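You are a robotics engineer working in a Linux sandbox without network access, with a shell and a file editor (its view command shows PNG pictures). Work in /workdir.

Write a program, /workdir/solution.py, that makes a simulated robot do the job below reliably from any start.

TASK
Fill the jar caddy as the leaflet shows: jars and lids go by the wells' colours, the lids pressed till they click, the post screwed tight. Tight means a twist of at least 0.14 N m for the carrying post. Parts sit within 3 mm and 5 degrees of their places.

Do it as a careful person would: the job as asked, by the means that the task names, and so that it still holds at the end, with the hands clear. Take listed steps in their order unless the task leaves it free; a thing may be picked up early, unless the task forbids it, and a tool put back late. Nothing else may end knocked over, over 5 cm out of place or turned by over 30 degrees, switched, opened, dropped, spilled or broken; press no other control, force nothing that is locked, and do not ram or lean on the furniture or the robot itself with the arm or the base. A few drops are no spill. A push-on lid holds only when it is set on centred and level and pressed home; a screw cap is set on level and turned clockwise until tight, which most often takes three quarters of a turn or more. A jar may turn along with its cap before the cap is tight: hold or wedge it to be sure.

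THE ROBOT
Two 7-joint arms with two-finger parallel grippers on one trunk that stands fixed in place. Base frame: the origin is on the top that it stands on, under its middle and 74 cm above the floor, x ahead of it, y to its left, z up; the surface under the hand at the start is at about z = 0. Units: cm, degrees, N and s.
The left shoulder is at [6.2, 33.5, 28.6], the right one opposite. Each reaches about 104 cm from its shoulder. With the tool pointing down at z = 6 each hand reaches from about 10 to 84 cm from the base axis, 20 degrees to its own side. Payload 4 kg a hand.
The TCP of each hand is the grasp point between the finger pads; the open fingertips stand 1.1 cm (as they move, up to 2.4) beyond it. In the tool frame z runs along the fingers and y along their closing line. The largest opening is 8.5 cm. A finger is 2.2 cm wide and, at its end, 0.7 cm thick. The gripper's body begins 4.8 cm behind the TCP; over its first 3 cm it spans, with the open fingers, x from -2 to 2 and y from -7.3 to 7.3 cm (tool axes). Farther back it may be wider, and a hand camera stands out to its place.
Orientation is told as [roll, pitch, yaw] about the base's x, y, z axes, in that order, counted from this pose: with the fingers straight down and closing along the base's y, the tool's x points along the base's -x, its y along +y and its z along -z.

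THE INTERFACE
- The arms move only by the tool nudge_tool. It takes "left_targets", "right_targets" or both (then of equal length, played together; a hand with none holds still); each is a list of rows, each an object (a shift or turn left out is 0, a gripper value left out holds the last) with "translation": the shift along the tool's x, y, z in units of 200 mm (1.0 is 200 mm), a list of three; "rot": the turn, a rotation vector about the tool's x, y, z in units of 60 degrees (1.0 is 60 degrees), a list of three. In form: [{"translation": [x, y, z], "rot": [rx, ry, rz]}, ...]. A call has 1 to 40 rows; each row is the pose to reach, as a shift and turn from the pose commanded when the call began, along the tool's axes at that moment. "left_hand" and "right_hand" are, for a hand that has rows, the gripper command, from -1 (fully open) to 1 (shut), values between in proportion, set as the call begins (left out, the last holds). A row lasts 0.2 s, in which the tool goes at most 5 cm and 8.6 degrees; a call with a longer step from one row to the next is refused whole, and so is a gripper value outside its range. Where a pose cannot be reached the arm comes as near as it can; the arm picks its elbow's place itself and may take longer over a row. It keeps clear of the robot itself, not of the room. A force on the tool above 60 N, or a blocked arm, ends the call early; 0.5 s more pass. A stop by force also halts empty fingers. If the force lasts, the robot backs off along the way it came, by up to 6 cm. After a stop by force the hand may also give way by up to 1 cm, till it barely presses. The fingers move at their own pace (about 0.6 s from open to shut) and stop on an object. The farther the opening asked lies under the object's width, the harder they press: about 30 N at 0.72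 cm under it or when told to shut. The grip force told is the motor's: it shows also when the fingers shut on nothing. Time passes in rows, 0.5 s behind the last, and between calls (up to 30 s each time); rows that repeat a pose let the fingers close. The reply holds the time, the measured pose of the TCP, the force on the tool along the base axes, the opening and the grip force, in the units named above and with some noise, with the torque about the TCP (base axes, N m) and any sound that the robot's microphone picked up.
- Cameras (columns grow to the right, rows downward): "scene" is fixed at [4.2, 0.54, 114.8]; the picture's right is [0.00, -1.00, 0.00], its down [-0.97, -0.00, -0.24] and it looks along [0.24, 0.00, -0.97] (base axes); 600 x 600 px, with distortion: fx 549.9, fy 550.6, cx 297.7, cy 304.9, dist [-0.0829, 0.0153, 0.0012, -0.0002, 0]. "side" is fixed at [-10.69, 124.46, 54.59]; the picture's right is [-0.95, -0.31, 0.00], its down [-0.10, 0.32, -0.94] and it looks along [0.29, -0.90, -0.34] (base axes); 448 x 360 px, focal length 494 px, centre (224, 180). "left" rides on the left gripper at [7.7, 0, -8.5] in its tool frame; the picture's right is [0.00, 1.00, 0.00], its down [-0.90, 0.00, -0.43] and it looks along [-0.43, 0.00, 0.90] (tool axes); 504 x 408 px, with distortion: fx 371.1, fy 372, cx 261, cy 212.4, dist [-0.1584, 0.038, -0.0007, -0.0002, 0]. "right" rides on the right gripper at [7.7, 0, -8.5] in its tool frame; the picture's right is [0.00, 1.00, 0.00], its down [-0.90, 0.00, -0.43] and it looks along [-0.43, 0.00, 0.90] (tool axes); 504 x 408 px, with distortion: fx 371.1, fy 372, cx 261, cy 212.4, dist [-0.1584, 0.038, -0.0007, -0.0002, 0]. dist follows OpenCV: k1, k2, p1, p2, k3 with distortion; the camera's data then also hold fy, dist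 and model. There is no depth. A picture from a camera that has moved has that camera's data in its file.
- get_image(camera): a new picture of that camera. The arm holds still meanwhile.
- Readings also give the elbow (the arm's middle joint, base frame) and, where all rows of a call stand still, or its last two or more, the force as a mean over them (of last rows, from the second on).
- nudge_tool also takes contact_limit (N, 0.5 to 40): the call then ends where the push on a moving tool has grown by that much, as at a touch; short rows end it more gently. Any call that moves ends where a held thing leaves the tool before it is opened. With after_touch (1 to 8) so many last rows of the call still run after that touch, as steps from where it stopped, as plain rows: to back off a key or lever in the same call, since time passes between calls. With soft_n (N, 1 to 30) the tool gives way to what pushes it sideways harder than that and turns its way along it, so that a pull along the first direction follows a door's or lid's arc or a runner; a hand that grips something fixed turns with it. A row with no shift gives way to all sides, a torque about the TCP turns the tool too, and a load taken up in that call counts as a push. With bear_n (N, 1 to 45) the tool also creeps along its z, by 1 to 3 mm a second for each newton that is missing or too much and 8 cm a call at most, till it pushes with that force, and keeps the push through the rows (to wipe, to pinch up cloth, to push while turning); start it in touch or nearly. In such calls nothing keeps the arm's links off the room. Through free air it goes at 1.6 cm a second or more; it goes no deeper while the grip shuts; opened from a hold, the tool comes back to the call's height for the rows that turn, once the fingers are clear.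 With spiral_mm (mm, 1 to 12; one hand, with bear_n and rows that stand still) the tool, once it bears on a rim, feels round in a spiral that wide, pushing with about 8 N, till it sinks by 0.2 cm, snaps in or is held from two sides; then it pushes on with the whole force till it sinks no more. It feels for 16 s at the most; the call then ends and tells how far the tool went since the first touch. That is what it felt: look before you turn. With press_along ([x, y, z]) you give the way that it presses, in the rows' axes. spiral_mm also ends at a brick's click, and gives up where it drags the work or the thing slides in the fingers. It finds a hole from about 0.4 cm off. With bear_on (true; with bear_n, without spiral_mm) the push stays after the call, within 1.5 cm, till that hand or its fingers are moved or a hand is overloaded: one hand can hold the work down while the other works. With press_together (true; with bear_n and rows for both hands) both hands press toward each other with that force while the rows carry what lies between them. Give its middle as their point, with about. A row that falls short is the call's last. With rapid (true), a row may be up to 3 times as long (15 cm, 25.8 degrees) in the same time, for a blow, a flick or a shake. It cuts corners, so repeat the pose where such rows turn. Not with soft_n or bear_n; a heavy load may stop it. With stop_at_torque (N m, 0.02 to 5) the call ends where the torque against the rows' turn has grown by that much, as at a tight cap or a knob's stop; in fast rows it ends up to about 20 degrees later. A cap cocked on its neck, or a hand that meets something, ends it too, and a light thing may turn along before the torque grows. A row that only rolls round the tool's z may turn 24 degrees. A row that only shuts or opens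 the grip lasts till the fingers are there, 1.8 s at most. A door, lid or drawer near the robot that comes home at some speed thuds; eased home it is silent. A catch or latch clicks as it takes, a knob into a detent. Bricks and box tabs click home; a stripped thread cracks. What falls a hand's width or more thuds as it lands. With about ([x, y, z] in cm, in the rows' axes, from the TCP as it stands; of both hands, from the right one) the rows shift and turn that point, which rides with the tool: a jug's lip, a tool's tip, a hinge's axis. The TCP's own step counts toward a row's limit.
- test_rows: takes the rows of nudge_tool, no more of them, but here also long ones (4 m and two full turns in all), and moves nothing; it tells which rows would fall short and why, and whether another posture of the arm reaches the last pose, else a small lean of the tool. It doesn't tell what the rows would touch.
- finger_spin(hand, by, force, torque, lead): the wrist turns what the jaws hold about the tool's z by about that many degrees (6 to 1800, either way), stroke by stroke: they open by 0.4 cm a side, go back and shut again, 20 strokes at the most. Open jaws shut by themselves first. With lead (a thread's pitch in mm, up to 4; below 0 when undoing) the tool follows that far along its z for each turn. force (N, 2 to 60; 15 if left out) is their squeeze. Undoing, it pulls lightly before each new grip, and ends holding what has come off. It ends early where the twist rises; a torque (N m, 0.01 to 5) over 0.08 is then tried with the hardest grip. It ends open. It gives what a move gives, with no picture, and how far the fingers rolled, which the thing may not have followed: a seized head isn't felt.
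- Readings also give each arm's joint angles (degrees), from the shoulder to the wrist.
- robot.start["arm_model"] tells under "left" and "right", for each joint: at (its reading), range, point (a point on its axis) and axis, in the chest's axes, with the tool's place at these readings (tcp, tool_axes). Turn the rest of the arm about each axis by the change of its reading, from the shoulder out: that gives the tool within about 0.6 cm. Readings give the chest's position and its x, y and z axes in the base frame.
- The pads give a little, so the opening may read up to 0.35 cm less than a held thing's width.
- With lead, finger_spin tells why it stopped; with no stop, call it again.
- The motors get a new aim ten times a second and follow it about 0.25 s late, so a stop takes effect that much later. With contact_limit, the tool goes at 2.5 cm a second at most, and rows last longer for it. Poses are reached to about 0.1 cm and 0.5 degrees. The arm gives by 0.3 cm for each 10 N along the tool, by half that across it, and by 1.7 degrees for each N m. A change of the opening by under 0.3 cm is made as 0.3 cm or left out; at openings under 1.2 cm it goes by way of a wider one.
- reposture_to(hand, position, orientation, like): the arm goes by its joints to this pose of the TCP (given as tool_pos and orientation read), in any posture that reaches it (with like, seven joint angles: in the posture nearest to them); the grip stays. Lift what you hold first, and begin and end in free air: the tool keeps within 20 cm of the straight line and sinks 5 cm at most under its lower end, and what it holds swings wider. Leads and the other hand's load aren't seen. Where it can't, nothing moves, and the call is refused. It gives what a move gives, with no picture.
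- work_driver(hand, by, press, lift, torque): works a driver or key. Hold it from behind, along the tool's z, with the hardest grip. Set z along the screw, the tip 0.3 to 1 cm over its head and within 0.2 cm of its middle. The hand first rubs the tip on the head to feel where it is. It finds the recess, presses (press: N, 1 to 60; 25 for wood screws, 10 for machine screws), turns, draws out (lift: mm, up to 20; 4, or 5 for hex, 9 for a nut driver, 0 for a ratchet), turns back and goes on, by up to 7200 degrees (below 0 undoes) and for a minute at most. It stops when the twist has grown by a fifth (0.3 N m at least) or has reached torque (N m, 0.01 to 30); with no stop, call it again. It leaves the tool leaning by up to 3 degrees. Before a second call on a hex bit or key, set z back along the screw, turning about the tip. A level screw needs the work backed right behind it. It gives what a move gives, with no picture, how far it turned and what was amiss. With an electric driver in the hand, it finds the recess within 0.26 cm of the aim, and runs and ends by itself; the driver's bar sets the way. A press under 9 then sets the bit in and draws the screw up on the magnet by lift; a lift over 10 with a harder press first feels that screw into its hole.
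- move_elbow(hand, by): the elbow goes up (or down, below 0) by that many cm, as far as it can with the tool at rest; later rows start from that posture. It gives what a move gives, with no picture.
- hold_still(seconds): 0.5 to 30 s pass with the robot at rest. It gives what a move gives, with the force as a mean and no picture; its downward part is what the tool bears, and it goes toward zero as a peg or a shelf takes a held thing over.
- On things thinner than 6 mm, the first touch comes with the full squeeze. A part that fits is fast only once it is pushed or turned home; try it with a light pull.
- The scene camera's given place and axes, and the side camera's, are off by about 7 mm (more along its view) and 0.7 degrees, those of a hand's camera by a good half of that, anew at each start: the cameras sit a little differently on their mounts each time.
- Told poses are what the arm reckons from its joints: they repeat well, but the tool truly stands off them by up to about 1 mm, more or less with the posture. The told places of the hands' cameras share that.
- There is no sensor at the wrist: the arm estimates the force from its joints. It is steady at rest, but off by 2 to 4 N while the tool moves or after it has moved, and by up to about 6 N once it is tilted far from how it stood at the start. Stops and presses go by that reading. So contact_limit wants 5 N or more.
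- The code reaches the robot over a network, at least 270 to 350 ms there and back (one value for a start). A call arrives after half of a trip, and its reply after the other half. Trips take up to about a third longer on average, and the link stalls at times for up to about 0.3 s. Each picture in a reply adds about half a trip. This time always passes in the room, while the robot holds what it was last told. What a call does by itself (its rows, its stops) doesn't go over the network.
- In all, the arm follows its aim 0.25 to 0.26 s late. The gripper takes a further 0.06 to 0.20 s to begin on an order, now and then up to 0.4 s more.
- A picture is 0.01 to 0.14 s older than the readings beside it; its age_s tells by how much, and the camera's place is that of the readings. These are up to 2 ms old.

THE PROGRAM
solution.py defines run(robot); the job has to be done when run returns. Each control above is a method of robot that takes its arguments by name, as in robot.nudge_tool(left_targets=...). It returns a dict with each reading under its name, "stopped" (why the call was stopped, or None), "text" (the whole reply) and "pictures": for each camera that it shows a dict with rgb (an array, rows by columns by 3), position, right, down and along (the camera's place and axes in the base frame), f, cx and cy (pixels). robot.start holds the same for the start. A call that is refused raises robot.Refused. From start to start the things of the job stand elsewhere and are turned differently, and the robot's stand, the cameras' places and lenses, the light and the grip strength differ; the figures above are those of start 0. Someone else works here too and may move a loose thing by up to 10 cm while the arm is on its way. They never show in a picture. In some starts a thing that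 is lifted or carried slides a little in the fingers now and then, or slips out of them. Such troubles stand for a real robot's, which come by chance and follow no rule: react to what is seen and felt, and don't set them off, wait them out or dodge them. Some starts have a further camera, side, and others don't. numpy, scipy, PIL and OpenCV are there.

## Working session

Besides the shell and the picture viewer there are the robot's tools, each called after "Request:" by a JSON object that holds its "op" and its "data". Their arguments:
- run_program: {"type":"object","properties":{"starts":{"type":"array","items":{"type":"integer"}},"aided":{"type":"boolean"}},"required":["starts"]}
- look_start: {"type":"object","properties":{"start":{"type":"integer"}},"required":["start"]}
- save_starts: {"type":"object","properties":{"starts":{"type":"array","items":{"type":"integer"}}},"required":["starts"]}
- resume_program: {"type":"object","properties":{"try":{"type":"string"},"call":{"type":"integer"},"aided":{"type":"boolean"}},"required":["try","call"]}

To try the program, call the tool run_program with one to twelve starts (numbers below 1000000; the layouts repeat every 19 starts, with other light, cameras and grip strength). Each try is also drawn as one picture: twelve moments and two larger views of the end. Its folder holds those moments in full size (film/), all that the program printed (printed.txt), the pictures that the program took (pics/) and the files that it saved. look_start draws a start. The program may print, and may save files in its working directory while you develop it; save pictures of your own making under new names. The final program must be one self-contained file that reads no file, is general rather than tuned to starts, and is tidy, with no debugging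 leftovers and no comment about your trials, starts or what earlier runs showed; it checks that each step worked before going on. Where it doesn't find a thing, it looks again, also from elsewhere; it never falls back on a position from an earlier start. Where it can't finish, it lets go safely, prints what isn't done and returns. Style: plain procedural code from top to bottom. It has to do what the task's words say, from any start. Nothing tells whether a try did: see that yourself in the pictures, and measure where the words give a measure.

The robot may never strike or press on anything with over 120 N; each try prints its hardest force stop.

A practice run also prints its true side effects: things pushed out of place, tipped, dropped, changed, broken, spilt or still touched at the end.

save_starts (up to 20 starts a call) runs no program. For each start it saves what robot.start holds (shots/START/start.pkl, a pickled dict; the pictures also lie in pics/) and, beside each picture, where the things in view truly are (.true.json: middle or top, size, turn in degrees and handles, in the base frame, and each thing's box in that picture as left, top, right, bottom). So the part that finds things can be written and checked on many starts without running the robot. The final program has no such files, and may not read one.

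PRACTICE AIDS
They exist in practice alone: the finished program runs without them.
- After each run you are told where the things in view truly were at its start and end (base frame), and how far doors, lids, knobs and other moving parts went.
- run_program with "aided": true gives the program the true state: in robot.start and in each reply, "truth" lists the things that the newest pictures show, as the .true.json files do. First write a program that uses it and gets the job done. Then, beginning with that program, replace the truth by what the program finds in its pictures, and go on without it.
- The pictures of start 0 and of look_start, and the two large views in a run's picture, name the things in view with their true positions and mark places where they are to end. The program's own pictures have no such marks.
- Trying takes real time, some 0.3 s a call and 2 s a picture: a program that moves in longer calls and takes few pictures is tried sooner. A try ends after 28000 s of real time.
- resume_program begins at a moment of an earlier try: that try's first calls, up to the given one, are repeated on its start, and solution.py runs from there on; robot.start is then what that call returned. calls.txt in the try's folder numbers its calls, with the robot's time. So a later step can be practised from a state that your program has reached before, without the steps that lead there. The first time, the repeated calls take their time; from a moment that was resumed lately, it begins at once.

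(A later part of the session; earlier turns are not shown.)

Request:
{"op": "run_program", "data": {"starts": [41,42,43,44,45,46]}}

```text
start 41: the program ran to its end; ended at 1211 s after 441 calls; force stops 0; side effects: none; picture: runs/021_start41/film.png
truly, at the start (base frame, cm): jar caddy middle [37.0, 3.2, 2.3], turned -99.0 degrees; caper jar middle [40.4, 41.2, 3.8], turned -111.0 degrees; pistachio jar middle [46.1, 33.2, 3.8], turned -91.0 degrees; lemon zest jar middle [25.9, 40.1, 3.8], turned 57.0 degrees; chilli jar middle [37.7, 23.2, 3.8], turned -93.0 degrees; garlic jar middle [12.5, 20.2, 3.0], turned 105.0 degrees; pepper jar middle [47.3, 23.5, 3.8], turned -10.0 degrees; salt jar middle [33.2, 33.2, 3.8], turned 117.0 degrees; cumin jar middle [21.1, 15.6, 2.1], turned 163.0 degrees; teal lid middle [32.7, -40.7, 1.5], turned -138.0 degrees; green lid middle [21.1, -39.1, 1.2], turned 20.0 degrees; yellow lid middle [47.4, -26.1, 1.6], turned -32.0 degrees; red lid middle [19.4, -16.4, 0.8], turned -87.0 degrees; purple lid middle [43.5, -17.2, 1.6], turned -75.0 degrees; black lid middle [36.1, -15.4, 1.6], turned -92.0 degrees; blue lid middle [21.2, -30.1, 1.2], turned -60.0 degrees
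truly, at the end (base frame, cm): jar caddy middle [37.0, 3.1, 2.3], turned -99.0 degrees; caper jar middle [42.7, 12.0, 4.3], turned -156.0 degrees; pistachio jar middle [41.6, 5.6, 4.3], turned -135.0 degrees; lemon zest jar middle [40.7, -0.7, 4.3], turned 119.0 degrees; chilli jar middle [39.6, -7.0, 4.3], turned -139.0 degrees; garlic jar middle [34.5, 13.3, 4.3], turned 59.0 degrees; pepper jar middle [33.5, 7.1, 4.3], turned 3.0 degrees; salt jar middle [32.5, 0.7, 4.3], turned 103.0 degrees; cumin jar middle [31.6, -5.7, 4.3], turned 80.0 degrees; teal lid middle [42.7, 12.0, 7.1], turned -56.0 degrees; green lid middle [41.6, 5.6, 7.1], turned 72.0 degrees; yellow lid middle [40.7, -0.7, 7.1], turned -46.0 degrees; red lid middle [39.6, -7.0, 7.1], turned -118.0 degrees; purple lid middle [34.5, 13.3, 7.1], turned -45.0 degrees; black lid middle [33.5, 7.1, 7.1], turned -63.0 degrees; blue lid middle [32.5, 0.7, 7.1], turned 54.0 degrees
The caddy is filled.

start 42: the program ran to its end; ended at 1172 s after 422 calls; force stops 0; side effects: none; picture: runs/021_start42/film.png
truly, at the start (base frame, cm): jar caddy middle [31.9, 2.5, 2.3], turned -75.0 degrees; caper jar middle [32.3, 38.1, 3.8], turned 95.0 degrees; pistachio jar middle [38.8, 30.9, 3.8], turned -162.0 degrees; lemon zest jar middle [22.9, 43.4, 3.8], turned 79.0 degrees; chilli jar middle [28.0, 21.4, 3.8], turned -83.0 degrees; garlic jar middle [4.1, 23.4, 3.0], turned -16.0 degrees; pepper jar middle [41.0, 23.7, 3.8], turned -90.0 degrees; salt jar middle [30.3, 30.8, 3.8], turned 23.0 degrees; cumin jar middle [18.7, 22.2, 3.8], turned 176.0 degrees; teal lid middle [31.9, -38.2, 1.6], turned 33.0 degrees; green lid middle [17.1, -39.1, 1.4], turned -44.0 degrees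; yellow lid middle [40.9, -28.6, 1.6], turned 87.0 degrees; red lid middle [16.6, -22.0, 1.3], turned 11.0 degrees; purple lid middle [42.1, -18.8, 1.6], turned -108.0 degrees; black lid middle [33.3, -21.3, 1.6], turned -6.0 degrees; blue lid middle [22.9, -27.8, 1.6], turned 87.0 degrees
truly, at the end (base frame, cm): jar caddy middle [31.9, 2.5, 2.3], turned -75.0 degrees; caper jar middle [33.4, 12.9, 4.3], turned 109.0 degrees; pistachio jar middle [35.1, 6.7, 4.3], turned 169.0 degrees; lemon zest jar middle [36.7, 0.4, 4.3], turned 138.0 degrees; chilli jar middle [38.3, -5.7, 4.3], turned 7.0 degrees; garlic jar middle [25.5, 10.8, 4.3], turned 88.0 degrees; pepper jar middle [27.1, 4.7, 4.3], turned -61.0 degrees; salt jar middle [28.7, -1.5, 4.3], turned 38.0 degrees; cumin jar middle [30.4, -7.7, 4.3], turned -169.0 degrees; teal lid middle [33.4, 12.9, 7.1], turned 112.0 degrees; green lid middle [35.1, 6.7, 7.1], turned -14.0 degrees; yellow lid middle [36.7, 0.4, 7.1], turned 99.0 degrees; red lid middle [38.3, -5.7, 7.1], turned 114.0 degrees; purple lid middle [25.5, 10.8, 7.1], turned -64.0 degrees; black lid middle [27.1, 4.7, 7.1], turned 25.0 degrees; blue lid middle [28.7, -1.5, 7.1], turned 151.0 degrees
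there is no free way
The caddy is filled.

start 43: the program ran to its end; ended at 1170 s after 440 calls; force stops 0; side effects: none; picture: runs/021_start43/film.png
truly, at the start (base frame, cm): jar caddy middle [34.5, 4.4, 2.3], turned -14.0 degrees; caper jar middle [42.0, 41.7, 3.8], turned -108.0 degrees; pistachio jar middle [49.5, 36.1, 3.8], turned 172.0 degrees; lemon zest jar middle [24.4, 43.5, 3.8], turned -49.0 degrees; chilli jar middle [36.5, 21.9, 3.8], turned -94.0 degrees; garlic jar middle [28.1, 31.0, 3.8], turned -94.0 degrees; pepper jar middle [46.7, 28.1, 3.8], turned 131.0 degrees; salt jar middle [39.3, 34.5, 3.8], turned 174.0 degrees; cumin jar middle [23.6, 22.6, 3.8], turned -71.0 degrees; teal lid middle [34.8, -36.4, 1.6], turned 58.0 degrees; green lid middle [14.7, -27.9, 0.8], turned -35.0 degrees; yellow lid middle [49.0, -29.5, 1.6], turned -22.0 degrees; red lid middle [22.6, -20.4, 1.5], turned -147.0 degrees; purple lid middle [45.7, -15.4, 1.6], turned 56.0 degrees; black lid middle [32.8, -15.7, 1.6], turned -79.0 degrees; blue lid middle [28.0, -27.2, 1.6], turned 90.0 degrees
truly, at the end (base frame, cm): jar caddy middle [34.6, 4.4, 2.3], turned -14.0 degrees; caper jar middle [26.2, 10.8, 4.3], turned -168.0 degrees; pistachio jar middle [32.5, 9.3, 4.3], turned 82.0 degrees; lemon zest jar middle [38.7, 7.7, 4.3], turned 160.0 degrees; chilli jar middle [45.0, 6.1, 4.3], turned -115.0 degrees; garlic jar middle [24.3, 2.8, 4.3], turned -84.0 degrees; pepper jar middle [30.6, 1.2, 4.3], turned 86.0 degrees; salt jar middle [36.7, -0.3, 4.3], turned 114.0 degrees; cumin jar middle [42.9, -1.8, 4.3], turned -25.0 degrees; teal lid middle [26.2, 10.8, 7.1], turned 147.0 degrees; green lid middle [32.5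, 9.3, 7.1], turned -125.0 degrees; yellow lid middle [38.7, 7.7, 7.1], turned -21.0 degrees; red lid middle [45.0, 6.1, 7.1], turned -174.0 degrees; purple lid middle [24.3, 2.8, 7.1], turned 101.0 degrees; black lid middle [30.6, 1.2, 7.1], turned -64.0 degrees; blue lid middle [36.7, -0.3, 7.1], turned 75.0 degrees
the fingers didn't get hold of the yellow lid
The caddy is filled.

start 44: the program ran to its end; ended at 1303 s after 487 calls; force stops 0; side effects: none; picture: runs/021_start44/film.png
truly, at the start (base frame, cm): jar caddy middle [42.6, -2.4, 2.3], turned 80.0 degrees; caper jar middle [40.3, 37.8, 3.8], turned -55.0 degrees; pistachio jar middle [44.9, 25.6, 3.8], turned -36.0 degrees; lemon zest jar middle [27.9, 39.9, 3.8], turned 41.0 degrees; chilli jar middle [39.3, 18.5, 3.8], turned 0.0 degrees; garlic jar middle [15.2, 30.3, 3.0], turned -171.0 degrees; pepper jar middle [46.0, 18.7, 3.8], turned -90.0 degrees; salt jar middle [37.7, 29.1, 3.8], turned 5.0 degrees; cumin jar middle [23.4, 19.1, 3.8], turned -17.0 degrees; teal lid middle [35.7, -44.0, 1.6], turned 132.0 degrees; green lid middle [23.3, -42.9, 1.6], turned -165.0 degrees; yellow lid middle [46.0, -32.2, 1.6], turned 90.0 degrees; red lid middle [10.1, -20.1, 0.8], turned -32.0 degrees; purple lid middle [44.5, -25.4, 1.6], turned -179.0 degrees; black lid middle [37.6, -21.4, 1.6], turned 26.0 degrees; blue lid middle [26.2, -29.8, 1.6], turned -159.0 degrees
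truly, at the end (base frame, cm): jar caddy middle [42.6, -2.4, 2.3], turned 80.0 degrees; caper jar middle [37.0, -11.1, 4.3], turned -116.0 degrees; pistachio jar middle [38.1, -4.9, 4.3], turned -80.0 degrees; lemon zest jar middle [39.3, 1.4, 4.3], turned 113.0 degrees; chilli jar middle [40.4, 7.7, 4.3], turned 45.0 degrees; garlic jar middle [45.0, -12.6, 4.3], turned 35.0 degrees; pepper jar middle [46.2, -6.3, 4.3], turned -89.0 degrees; salt jar middle [47.3, 0.0, 4.3], turned 34.0 degrees; cumin jar middle [48.5, 6.3, 4.3], turned 91.0 degrees; teal lid middle [37.0, -11.1, 7.1], turned -167.0 degrees; green lid middle [38.1, -4.9, 7.1], turned -140.0 degrees; yellow lid middle [39.3, 1.4, 7.1], turned 90.0 degrees; red lid middle [40.4, 7.7, 7.1], turned 134.0 degrees; purple lid middle [45.0, -12.6, 7.1], turned -149.0 degrees; black lid middle [46.2, -6.3, 7.1], turned 75.0 degrees; blue lid middle [47.3, 0.0, 7.1], turned -59.0 degrees
the orange jar slipped out
the fingers didn't get hold of the black lid
The caddy is filled.

start 45: the program ran to its end; ended at 1328 s after 494 calls; force stops 0; side effects: none; picture: runs/021_start45/film.png
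truly, at the start (base frame, cm): jar caddy middle [37.7, 2.8, 2.3], turned -92.0 degrees; caper jar middle [34.7, 40.7, 3.8], turned -14.0 degrees; pistachio jar middle [48.6, 29.6, 3.8], turned -72.0 degrees; lemon zest jar middle [15.4, 41.1, 3.0], turned 157.0 degrees; chilli jar middle [37.0, 23.7, 3.8], turned -90.0 degrees; garlic jar middle [23.8, 33.4, 3.8], turned -122.0 degrees; pepper jar middle [42.7, 23.1, 3.8], turned -85.0 degrees; salt jar middle [37.0, 32.2, 3.8], turned -90.0 degrees; cumin jar middle [27.4, 20.8, 3.8], turned -37.0 degrees; teal lid middle [34.4, -40.3, 1.4], turned 176.0 degrees; green lid middle [19.6, -34.0, 1.3], turned -138.0 degrees; yellow lid middle [47.1, -27.8, 1.6], turned 42.0 degrees; red lid middle [24.2, -13.9, 1.6], turned 70.0 degrees; purple lid middle [39.9, -22.0, 1.6], turned -163.0 degrees; black lid middle [35.9, -14.9, 1.6], turned -85.0 degrees; blue lid middle [20.3, -25.1, 1.3], turned 56.0 degrees
truly, at the end (base frame, cm): jar caddy middle [37.7, 2.9, 2.3], turned -92.0 degrees; caper jar middle [42.1, 12.4, 4.3], turned -59.0 degrees; pistachio jar middle [42.0, 5.9, 4.3], turned -73.0 degrees; lemon zest jar middle [41.8, -0.6, 4.3], turned -169.0 degrees; chilli jar middle [41.6, -6.9, 4.3], turned -61.0 degrees; garlic jar middle [34.0, 12.7, 4.3], turned 148.0 degrees; pepper jar middle [33.8, 6.3, 4.3], turned -100.0 degrees; salt jar middle [33.6, -0.2, 4.3], turned -163.0 degrees; cumin jar middle [33.3, -6.6, 4.3], turned 37.0 degrees; teal lid middle [42.1, 12.4, 7.1], turned -90.0 degrees; green lid middle [42.0, 5.9, 7.1], turned 14.0 degrees; yellow lid middle [41.8, -0.6, 7.1], turned 41.0 degrees; red lid middle [41.6, -6.9, 7.1], turned 86.0 degrees; purple lid middle [34.0, 12.7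, 7.1], turned -119.0 degrees; black lid middle [33.8, 6.3, 7.1], turned -70.0 degrees; blue lid middle [33.6, -0.2, 7.1], turned 108.0 degrees
the blue jar slipped out
the green lid slipped out
the post slipped out
The caddy is filled.

start 46: the program ran to its end; ended at 1379 s after 504 calls; force stops 0; side effects: none; picture: runs/021_start46/film.png
truly, at the start (base frame, cm): jar caddy middle [36.4, -2.2, 2.3], turned 17.0 degrees; caper jar middle [35.9, 38.4, 3.8], turned 23.0 degrees; pistachio jar middle [46.8, 32.5, 3.8], turned -102.0 degrees; lemon zest jar middle [25.7, 34.2, 3.8], turned -145.0 degrees; chilli jar middle [38.9, 19.2, 3.8], turned -2.0 degrees; garlic jar middle [28.5, 27.4, 3.8], turned -89.0 degrees; pepper jar middle [42.2, 11.4, 2.1], turned -26.0 degrees; salt jar middle [38.8, 27.3, 3.8], turned -71.0 degrees; cumin jar middle [8.5, 16.1, 3.0], turned -16.0 degrees; teal lid middle [38.7, -42.1, 1.6], turned 150.0 degrees; green lid middle [16.0, -38.8, 0.8], turned -174.0 degrees; yellow lid middle [48.6, -29.7, 1.6], turned 146.0 degrees; red lid middle [27.5, -19.5, 1.6], turned -161.0 degrees; purple lid middle [47.5, -18.8, 1.6], turned 114.0 degrees; black lid middle [38.7, -23.3, 1.6], turned -150.0 degrees; blue lid middle [24.6, -30.7, 1.6], turned -136.0 degrees
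truly, at the end (base frame, cm): jar caddy middle [36.4, -2.2, 2.3], turned 17.0 degrees; caper jar middle [26.1, -1.0, 4.3], turned -53.0 degrees; pistachio jar middle [32.2, 0.9, 4.3], turned -177.0 degrees; lemon zest jar middle [38.4, 2.7, 4.3], turned 110.0 degrees; chilli jar middle [44.5, 4.6, 4.3], turned -17.0 degrees; garlic jar middle [28.5, -8.8, 4.3], turned -88.0 degrees; pepper jar middle [34.6, -7.0, 4.3], turned -129.0 degrees; salt jar middle [40.7, -5.2, 4.3], turned -73.0 degrees; cumin jar middle [46.8, -3.2, 4.3], turned 118.0 degrees; teal lid middle [26.1, -1.0, 7.1], turned -137.0 degrees; green lid middle [32.2, 0.9, 7.1], turned -144.0 degrees; yellow lid middle [38.4, 2.7, 7.1], turned -170.0 degrees; red lid middle [44.5, 4.6, 7.1], turned -177.0 degrees; purple lid middle [28.5, -8.8, 7.1], turned 144.0 degrees; black lid middle [34.6, -7.0, 7.1], turned -116.0 degrees; blue lid middle [40.7, -5.2, 7.1], turned -165.0 degrees
the blue jar slipped out
the post slipped out
the post slipped out
The caddy is filled.
```

```bash
cd /workdir && ls runs | tail -8 && ls runs/021_start45 && cmp solution.py /tmp/solution_021.py && echo same
```

```text
019_start4
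020_start2
021_start41
021_start42
021_start43
021_start44
021_start45
021_start46
calls.txt
film
film.png
pics
printed.txt
solution.py
same
```

View /workdir/runs/021_start45/film.png

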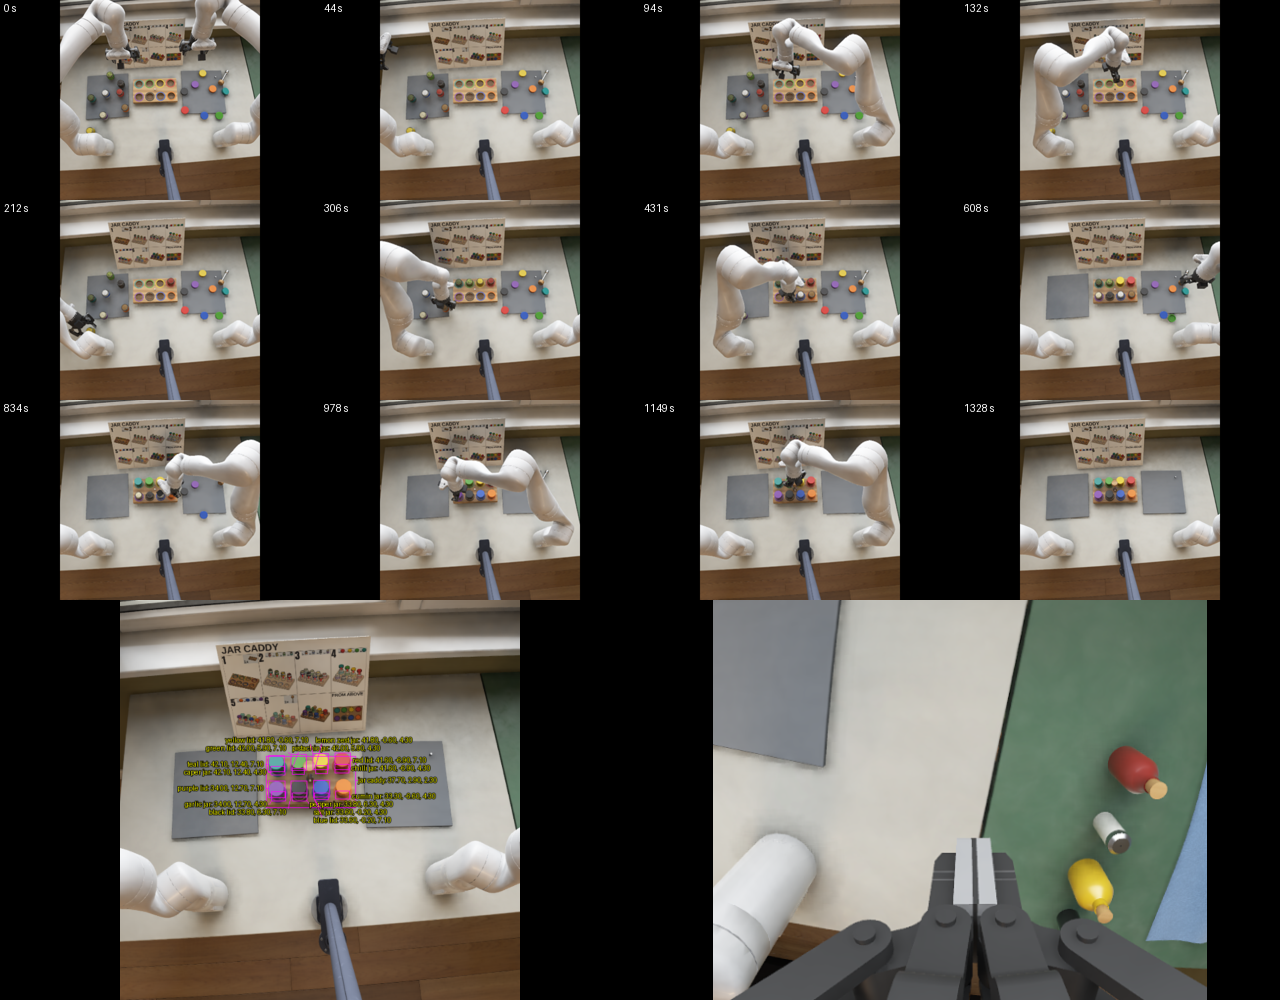

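```bash
cd /workdir && ls runs/021_start45/film runs/021_start45/pics | head -30; head -c 1500 runs/021_start42/calls.txt; echo; grep -n finger_spin runs/021_start4*/calls.txt | cut -c1-260
```

```text
runs/021_start45/film:
00_0s.png
01_44s.png
02_94s.png
03_132s.png
04_212s.png
05_306s.png
06_431s.png
07_608s.png
08_834s.png
09_978s.png
10_1149s.png
11_1328s.png

runs/021_start45/pics:
000_left.json
000_left.png
000_right.json
000_right.png
000_scene.json
000_scene.png
000_side.json
000_side.png
006_left.json
006_left.png
009_left.json
009_left.png
011_left.json
011_left.png
014_left.json
1 5.7 s reposture_to
2 11.3 s reposture_to
3 13.5 s reposture_to
4 13.9 s get_image
5 20.6 s reposture_to
6 21.1 s get_image
7 25.2 s reposture_to
8 25.7 s get_image
9 28.8 s reposture_to
10 29.3 s get_image
11 32.6 s reposture_to
12 33.0 s get_image
13 39.7 s reposture_to
14 40.0 s get_image
15 44.7 s reposture_to
16 45.1 s get_image
17 48.3 s reposture_to
18 48.9 s get_image
19 54.4 s reposture_to
20 56.7 s reposture_to
21 57.1 s get_image
22 63.9 s reposture_to
23 64.2 s get_image
24 68.4 s reposture_to
25 68.8 s get_image
26 71.9 s reposture_to
27 72.2 s get_image
28 75.7 s reposture_to
29 76.1 s get_image
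30 82.8 s reposture_to
31 83.2 s get_image
32 87.8 s reposture_to
33 88.2 s get_image
34 91.4 s reposture_to
35 91.8 s get_image
36 96.8 s reposture_to
37 97.2 s get_image
38 103.7 s reposture_to
39 104.2 s get_image
40 108.8 s reposture_to
41 109.2 s get_image
42 113.6 s reposture_to
43 114.0 s get_image
44 123.2 s reposture_to
45 128.3 s reposture_to
46 128.7 s get_image
47 135.2 s reposture_to
48 135.6 s get_image
49 141.5 s reposture_to
50 141.9 s get_image
51 145.6 s reposture_to
52 145.9 s get_image
53 170.1 s nudge_tool
54 176.2 s reposture_to
55 176.5 s get_image
56 177.2 s test_rows
57 178.7 s nudge_tool
58 182.1 s nudge_tool
59 184.3 s nudge_tool
60 185.7 s nudge_tool
61 191.8 s reposture_to
62 192.2 s get_image
63 194.6 s nudge_tool
64 200.3 s nudge_tool
65 202.2 s nudge_tool
66 204.0 s nudge_tool
67 206.3 s nudge_tool
68 212.4 s reposture_to
69 212.9 s get_i
runs/021_start41/calls.txt:426:426 1099.6 s finger_spin
runs/021_start41/calls.txt:427:427 1154.2 s finger_spin
runs/021_start42/calls.txt:406:406 1063.0 s finger_spin
runs/021_start42/calls.txt:407:407 1116.8 s finger_spin
runs/021_start43/calls.txt:425:425 1062.4 s finger_spin
runs/021_start43/calls.txt:426:426 1115.8 s finger_spin
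runs/021_start44/calls.txt:472:472 1193.1 s finger_spin
runs/021_start44/calls.txt:473:473 1247.0 s finger_spin
runs/021_start45/calls.txt:477:477 1214.0 s finger_spin
runs/021_start45/calls.txt:478:478 1268.7 s finger_spin
runs/021_start46/calls.txt:488:488 1260.6 s finger_spin
runs/021_start46/calls.txt:489:489 1325.2 s finger_spin
```

```bash
cd /workdir && cat > ends.py <<'E'
import sys,glob,cv2,numpy as np,json
ims=[]
for r in sorted(x for a in sys.argv[1:] for x in glob.glob(f'runs/{a}')):
    ps=[p for p in sorted(glob.glob(r+'/pics/*.png')) if 'left' in p or 'right' in p]
    im=cv2.imread(ps[-2]); im=cv2.resize(im,(420,340)); cv2.putText(im,r[5:],(5,20),0,.7,(0,0,255),2); ims.append(im)
while len(ims)%3: ims.append(0*ims[0])
cv2.imwrite('v/a.png',np.vstack([np.hstack(ims[i:i+3]) for i in range(0,len(ims),3)]))
E
python ends.py '021_*'
```

```text
(no output)
```

View /workdir/v/a.png

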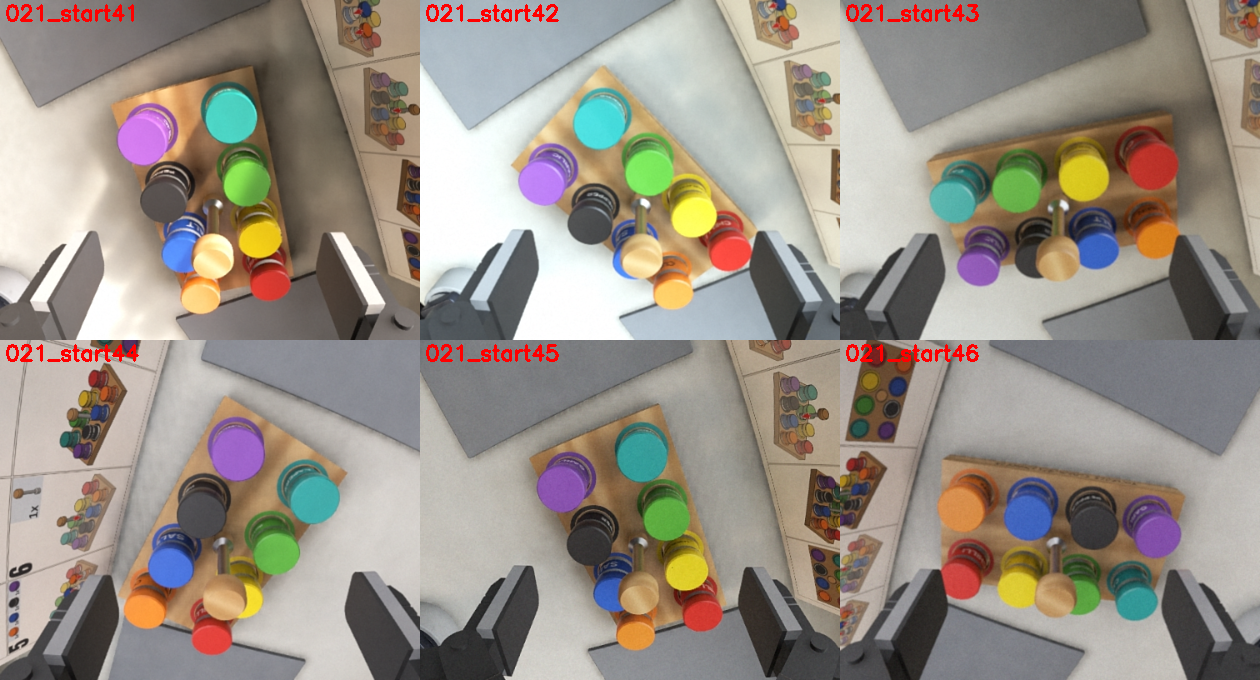

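```bash
cd /workdir && cat m.py; for s in 42 43 44; do echo $s; awk '{k=substr($4,1,1); if($4=="get_image") printf(" G%d", $1); else printf("%s",k)}' runs/021_start$s/calls.txt; echo; done
```

```text
# montage of chosen pictures: run:call[:name[:half]]
from rp import *
ims=[]
for a in sys.argv[2:]:
    run,c,*rest=a.split(':'); run=run if '_' in run else RUN+'_start'+run if (RUN:=os.environ.get('R')) else run
    c=min(k for k in pics(run) if k>=int(c)); pic,d=state(run,c)
    items=[(p,p['foot'],p['axis']) for p in C.PARTS.values() if p['foot'] is not None and not p['placed']]
    im=overlay(pic,items)
    cv2.putText(im,f"{run[4:]} {c} {pic['eye'].round()}",(3,16),0,.55,(0,255,255),2); ims.append(im)
montage(ims,'v/a.png',int(sys.argv[1]),.8)
42
rrr G4r G6r G8r G10r G12r G14r G16r G18rr G21r G23r G25r G27r G29r G31r G33r G35r G37r G39r G41r G43rr G46r G48r G50r G52nr G55tnnnnr G62nnnnnr G69tnnnnr G76nnnnnr G83tnnnnr G90nnnnnnr G98tnnnnr G105nnnnrnr G113tnnnnr G120nnnnnr G127tnnnnr G134nnnnnr G141tnnnnr G148nnnnrnnr G157nr G160tnnnnr G167nnnnnr G174r G176r G178nr G181tnnnnr G188nnnnnnnnnnnnr G202tnnnnr G209nnnnnnnnnnnrnr G224tnnnnr G231nnnnnr G238tnnnnr G245nnnnnnnnnnnnr G259tnnnnr G266nnnnnnnnnnnnr G280tnnnnr G287nnnnnnnnnnnnr G301tnnnnr G308nnnnnnnnnnnnr G322tnnnnr G329nnnnnnnnnnnnr G343tnnnnr G350nnnnnnnnnnnrnr G365r G367r G369rnr G373tnnnntntntntntn G389nnnnnr G396tnnnnr G403nnffnnnnnnrr G416r G418r G420r
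43
rrr G4r G6r G8r G10r G12r G14r G16r G18rr G21r G23r G25r G27r G29r G31r G33r G35r G37r G39r G41r G43rr G46r G48r G50r G52nr G55tnnnnr G62nnnnnr G69tnnnnr G76nnnnnnr G84tnnnnr G91nnnnnr G98tnnnnr G105nnnnnr G112tnnnnr G119nnnnnr G126tnnnnr G133nnnnnr G140tnnnnr G147nnnnnr G154tnnnnr G161nnnnnr G168r G170r G172nr G175tnnnnr G182nnnnnnnnnnnnr G196tnnnnnnr G205rrrr G210r G212r G214nr G217tnnnnr G224nnnnnnnnnnnnr G238tnnnnr G245nnnnnr G252tnnnnr G259nnnnnnnnnnnnr G273tnnnnr G280nnnnnnnnnnnnr G294tnnnnr G301nnnnnnnnnnnnr G315tnnnnr G322nnnnnnnnnnnnr G336tnnnnr G343nnnnnnnnnnnnr G357tnnnnr G364nnnnnnnnnnnrnr G379r G381r G383rnr G387tnnnnr G394nnnnnr G401tnnnnr G408nnnnnr G415tnnnnr G422nnffnnnnnnrr G435r G437r G439r
44
rrr G4r G6r G8r G10r G12r G14r G16r G18rr G21r G23r G25r G27r G29r G31r G33r G35r G37r G39r G41r G43rr G46r G48r G50r G52nr G55tnnnnr G62nnnnnr G69tnnnnr G76nnnnnr G83tnnnnr G90nnnnnr G97tnnnnr G104nnnnnr G111tnnnnrnnr G121r G123r G125nr G128tnnnnr G135nnnnnr G142tnnnnr G149nnnnnr G156tnnnnr G163nnnnnr G170tnnnnr G177nnnnnr G184tnnnnr G191nnnnnr G198tnnnnr G205nnnnrr G212r G214r G216rnr G220tnnnnr G227nnnnnnnnnnnnr G241tnnnnr G248nnnnnnnnnnnnr G262tnnnnr G269nr G272nnnnnnnnnnnrnr G287tnnnnr G294nnnnnr G301tnnnnr G308nnnnnnnnnnnnr G322tnnnnr G329nnnnnnnnnnnnr G343tnnnnr G350nnnnnnnnnnnnr G364tnnnnnnr G373nr G376r G378r G380nr G383tnnnnr G390nnnnnnnnnnnnr G404tnnnnr G411nnnnnnnnnnnnr G425r G427r G429nrrr G434tnnnnr G441nnnnnr G448tnnnnr G455nnnnnr G462tnnnnr G469nnffnnnnnnnr G482r G484r G486r
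```

```bash
cd /workdir && cat > g.py <<'E'
import sys,glob,cv2,numpy as np
cols=int(sys.argv[1]); ims=[]
for a in sys.argv[2:]:
    r,c=a.split(':'); r=r.replace('_','_start')
    p=glob.glob(f'runs/{r}/pics/{int(c):03d}_*.png')[0]
    im=cv2.resize(cv2.imread(p),(420,340)); cv2.putText(im,a,(5,20),0,.7,(0,0,255),2); ims.append(im)
while len(ims)%cols: ims.append(0*ims[0])
cv2.imwrite('v/a.png',np.vstack([np.hstack(ims[i:i+cols]) for i in range(0,len(ims),cols)]))
E
python g.py 3 021_43:196 021_43:205 021_43:217 021_44:364 021_44:373 021_44:383 021_42:148 021_42:157 021_42:160
```

```text
Traceback (most recent call last):
  File "/workdir/g.py", line 5, in <module>
    p=glob.glob(f'runs/{r}/pics/{int(c):03d}_*.png')[0]
      ~~~~~~~~~~~~~~~~~~~~~~~~~~~~~~~~~~~~~~~~~~~~~~^^^
IndexError: list index out of range
```

View /workdir/v/a.png

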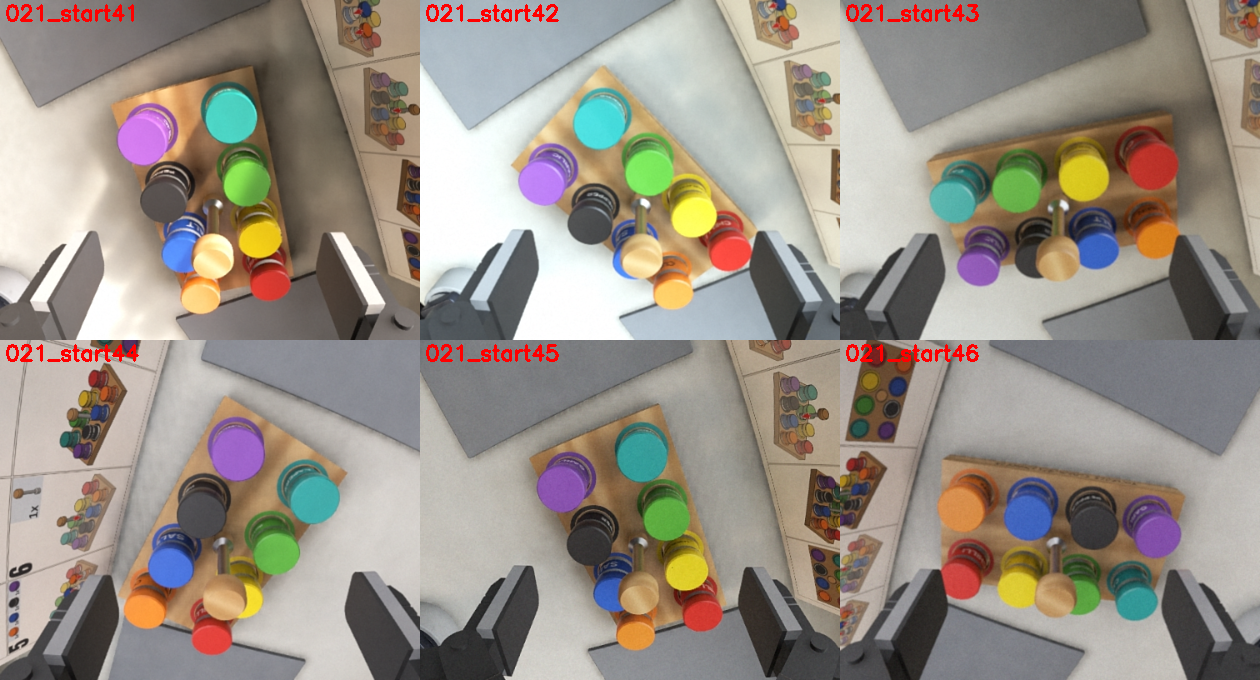

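```bash
cd /workdir && cat > g.py <<'E'
import sys,glob,cv2,numpy as np
cols=int(sys.argv[1]); ims=[]
for a in sys.argv[2:]:
    r,c=a.split(':'); r=r.replace('_','_start')
    gs=[int(l.split()[0]) for l in open(f'runs/{r}/calls.txt') if 'get_image' in l]
    ps=[p for p in sorted(glob.glob(f'runs/{r}/pics/*.png'),key=lambda p:int(p.split('/')[-1].split('_')[0])) if '/000_' not in p]
    assert len(ps)==len(gs),(len(ps),len(gs))
    im=cv2.resize(cv2.imread(ps[gs.index(int(c))]),(420,340)); cv2.putText(im,a,(5,20),0,.7,(0,0,255),2); ims.append(im)
while len(ims)%cols: ims.append(0*ims[0])
cv2.imwrite('v/a.png',np.vstack([np.hstack(ims[i:i+cols]) for i in range(0,len(ims),cols)]))
E
python g.py 3 021_43:196 021_43:205 021_43:217 021_44:364 021_44:373 021_44:383 021_42:148 021_42:157 021_42:160 && echo ok
```

```text
ok
```

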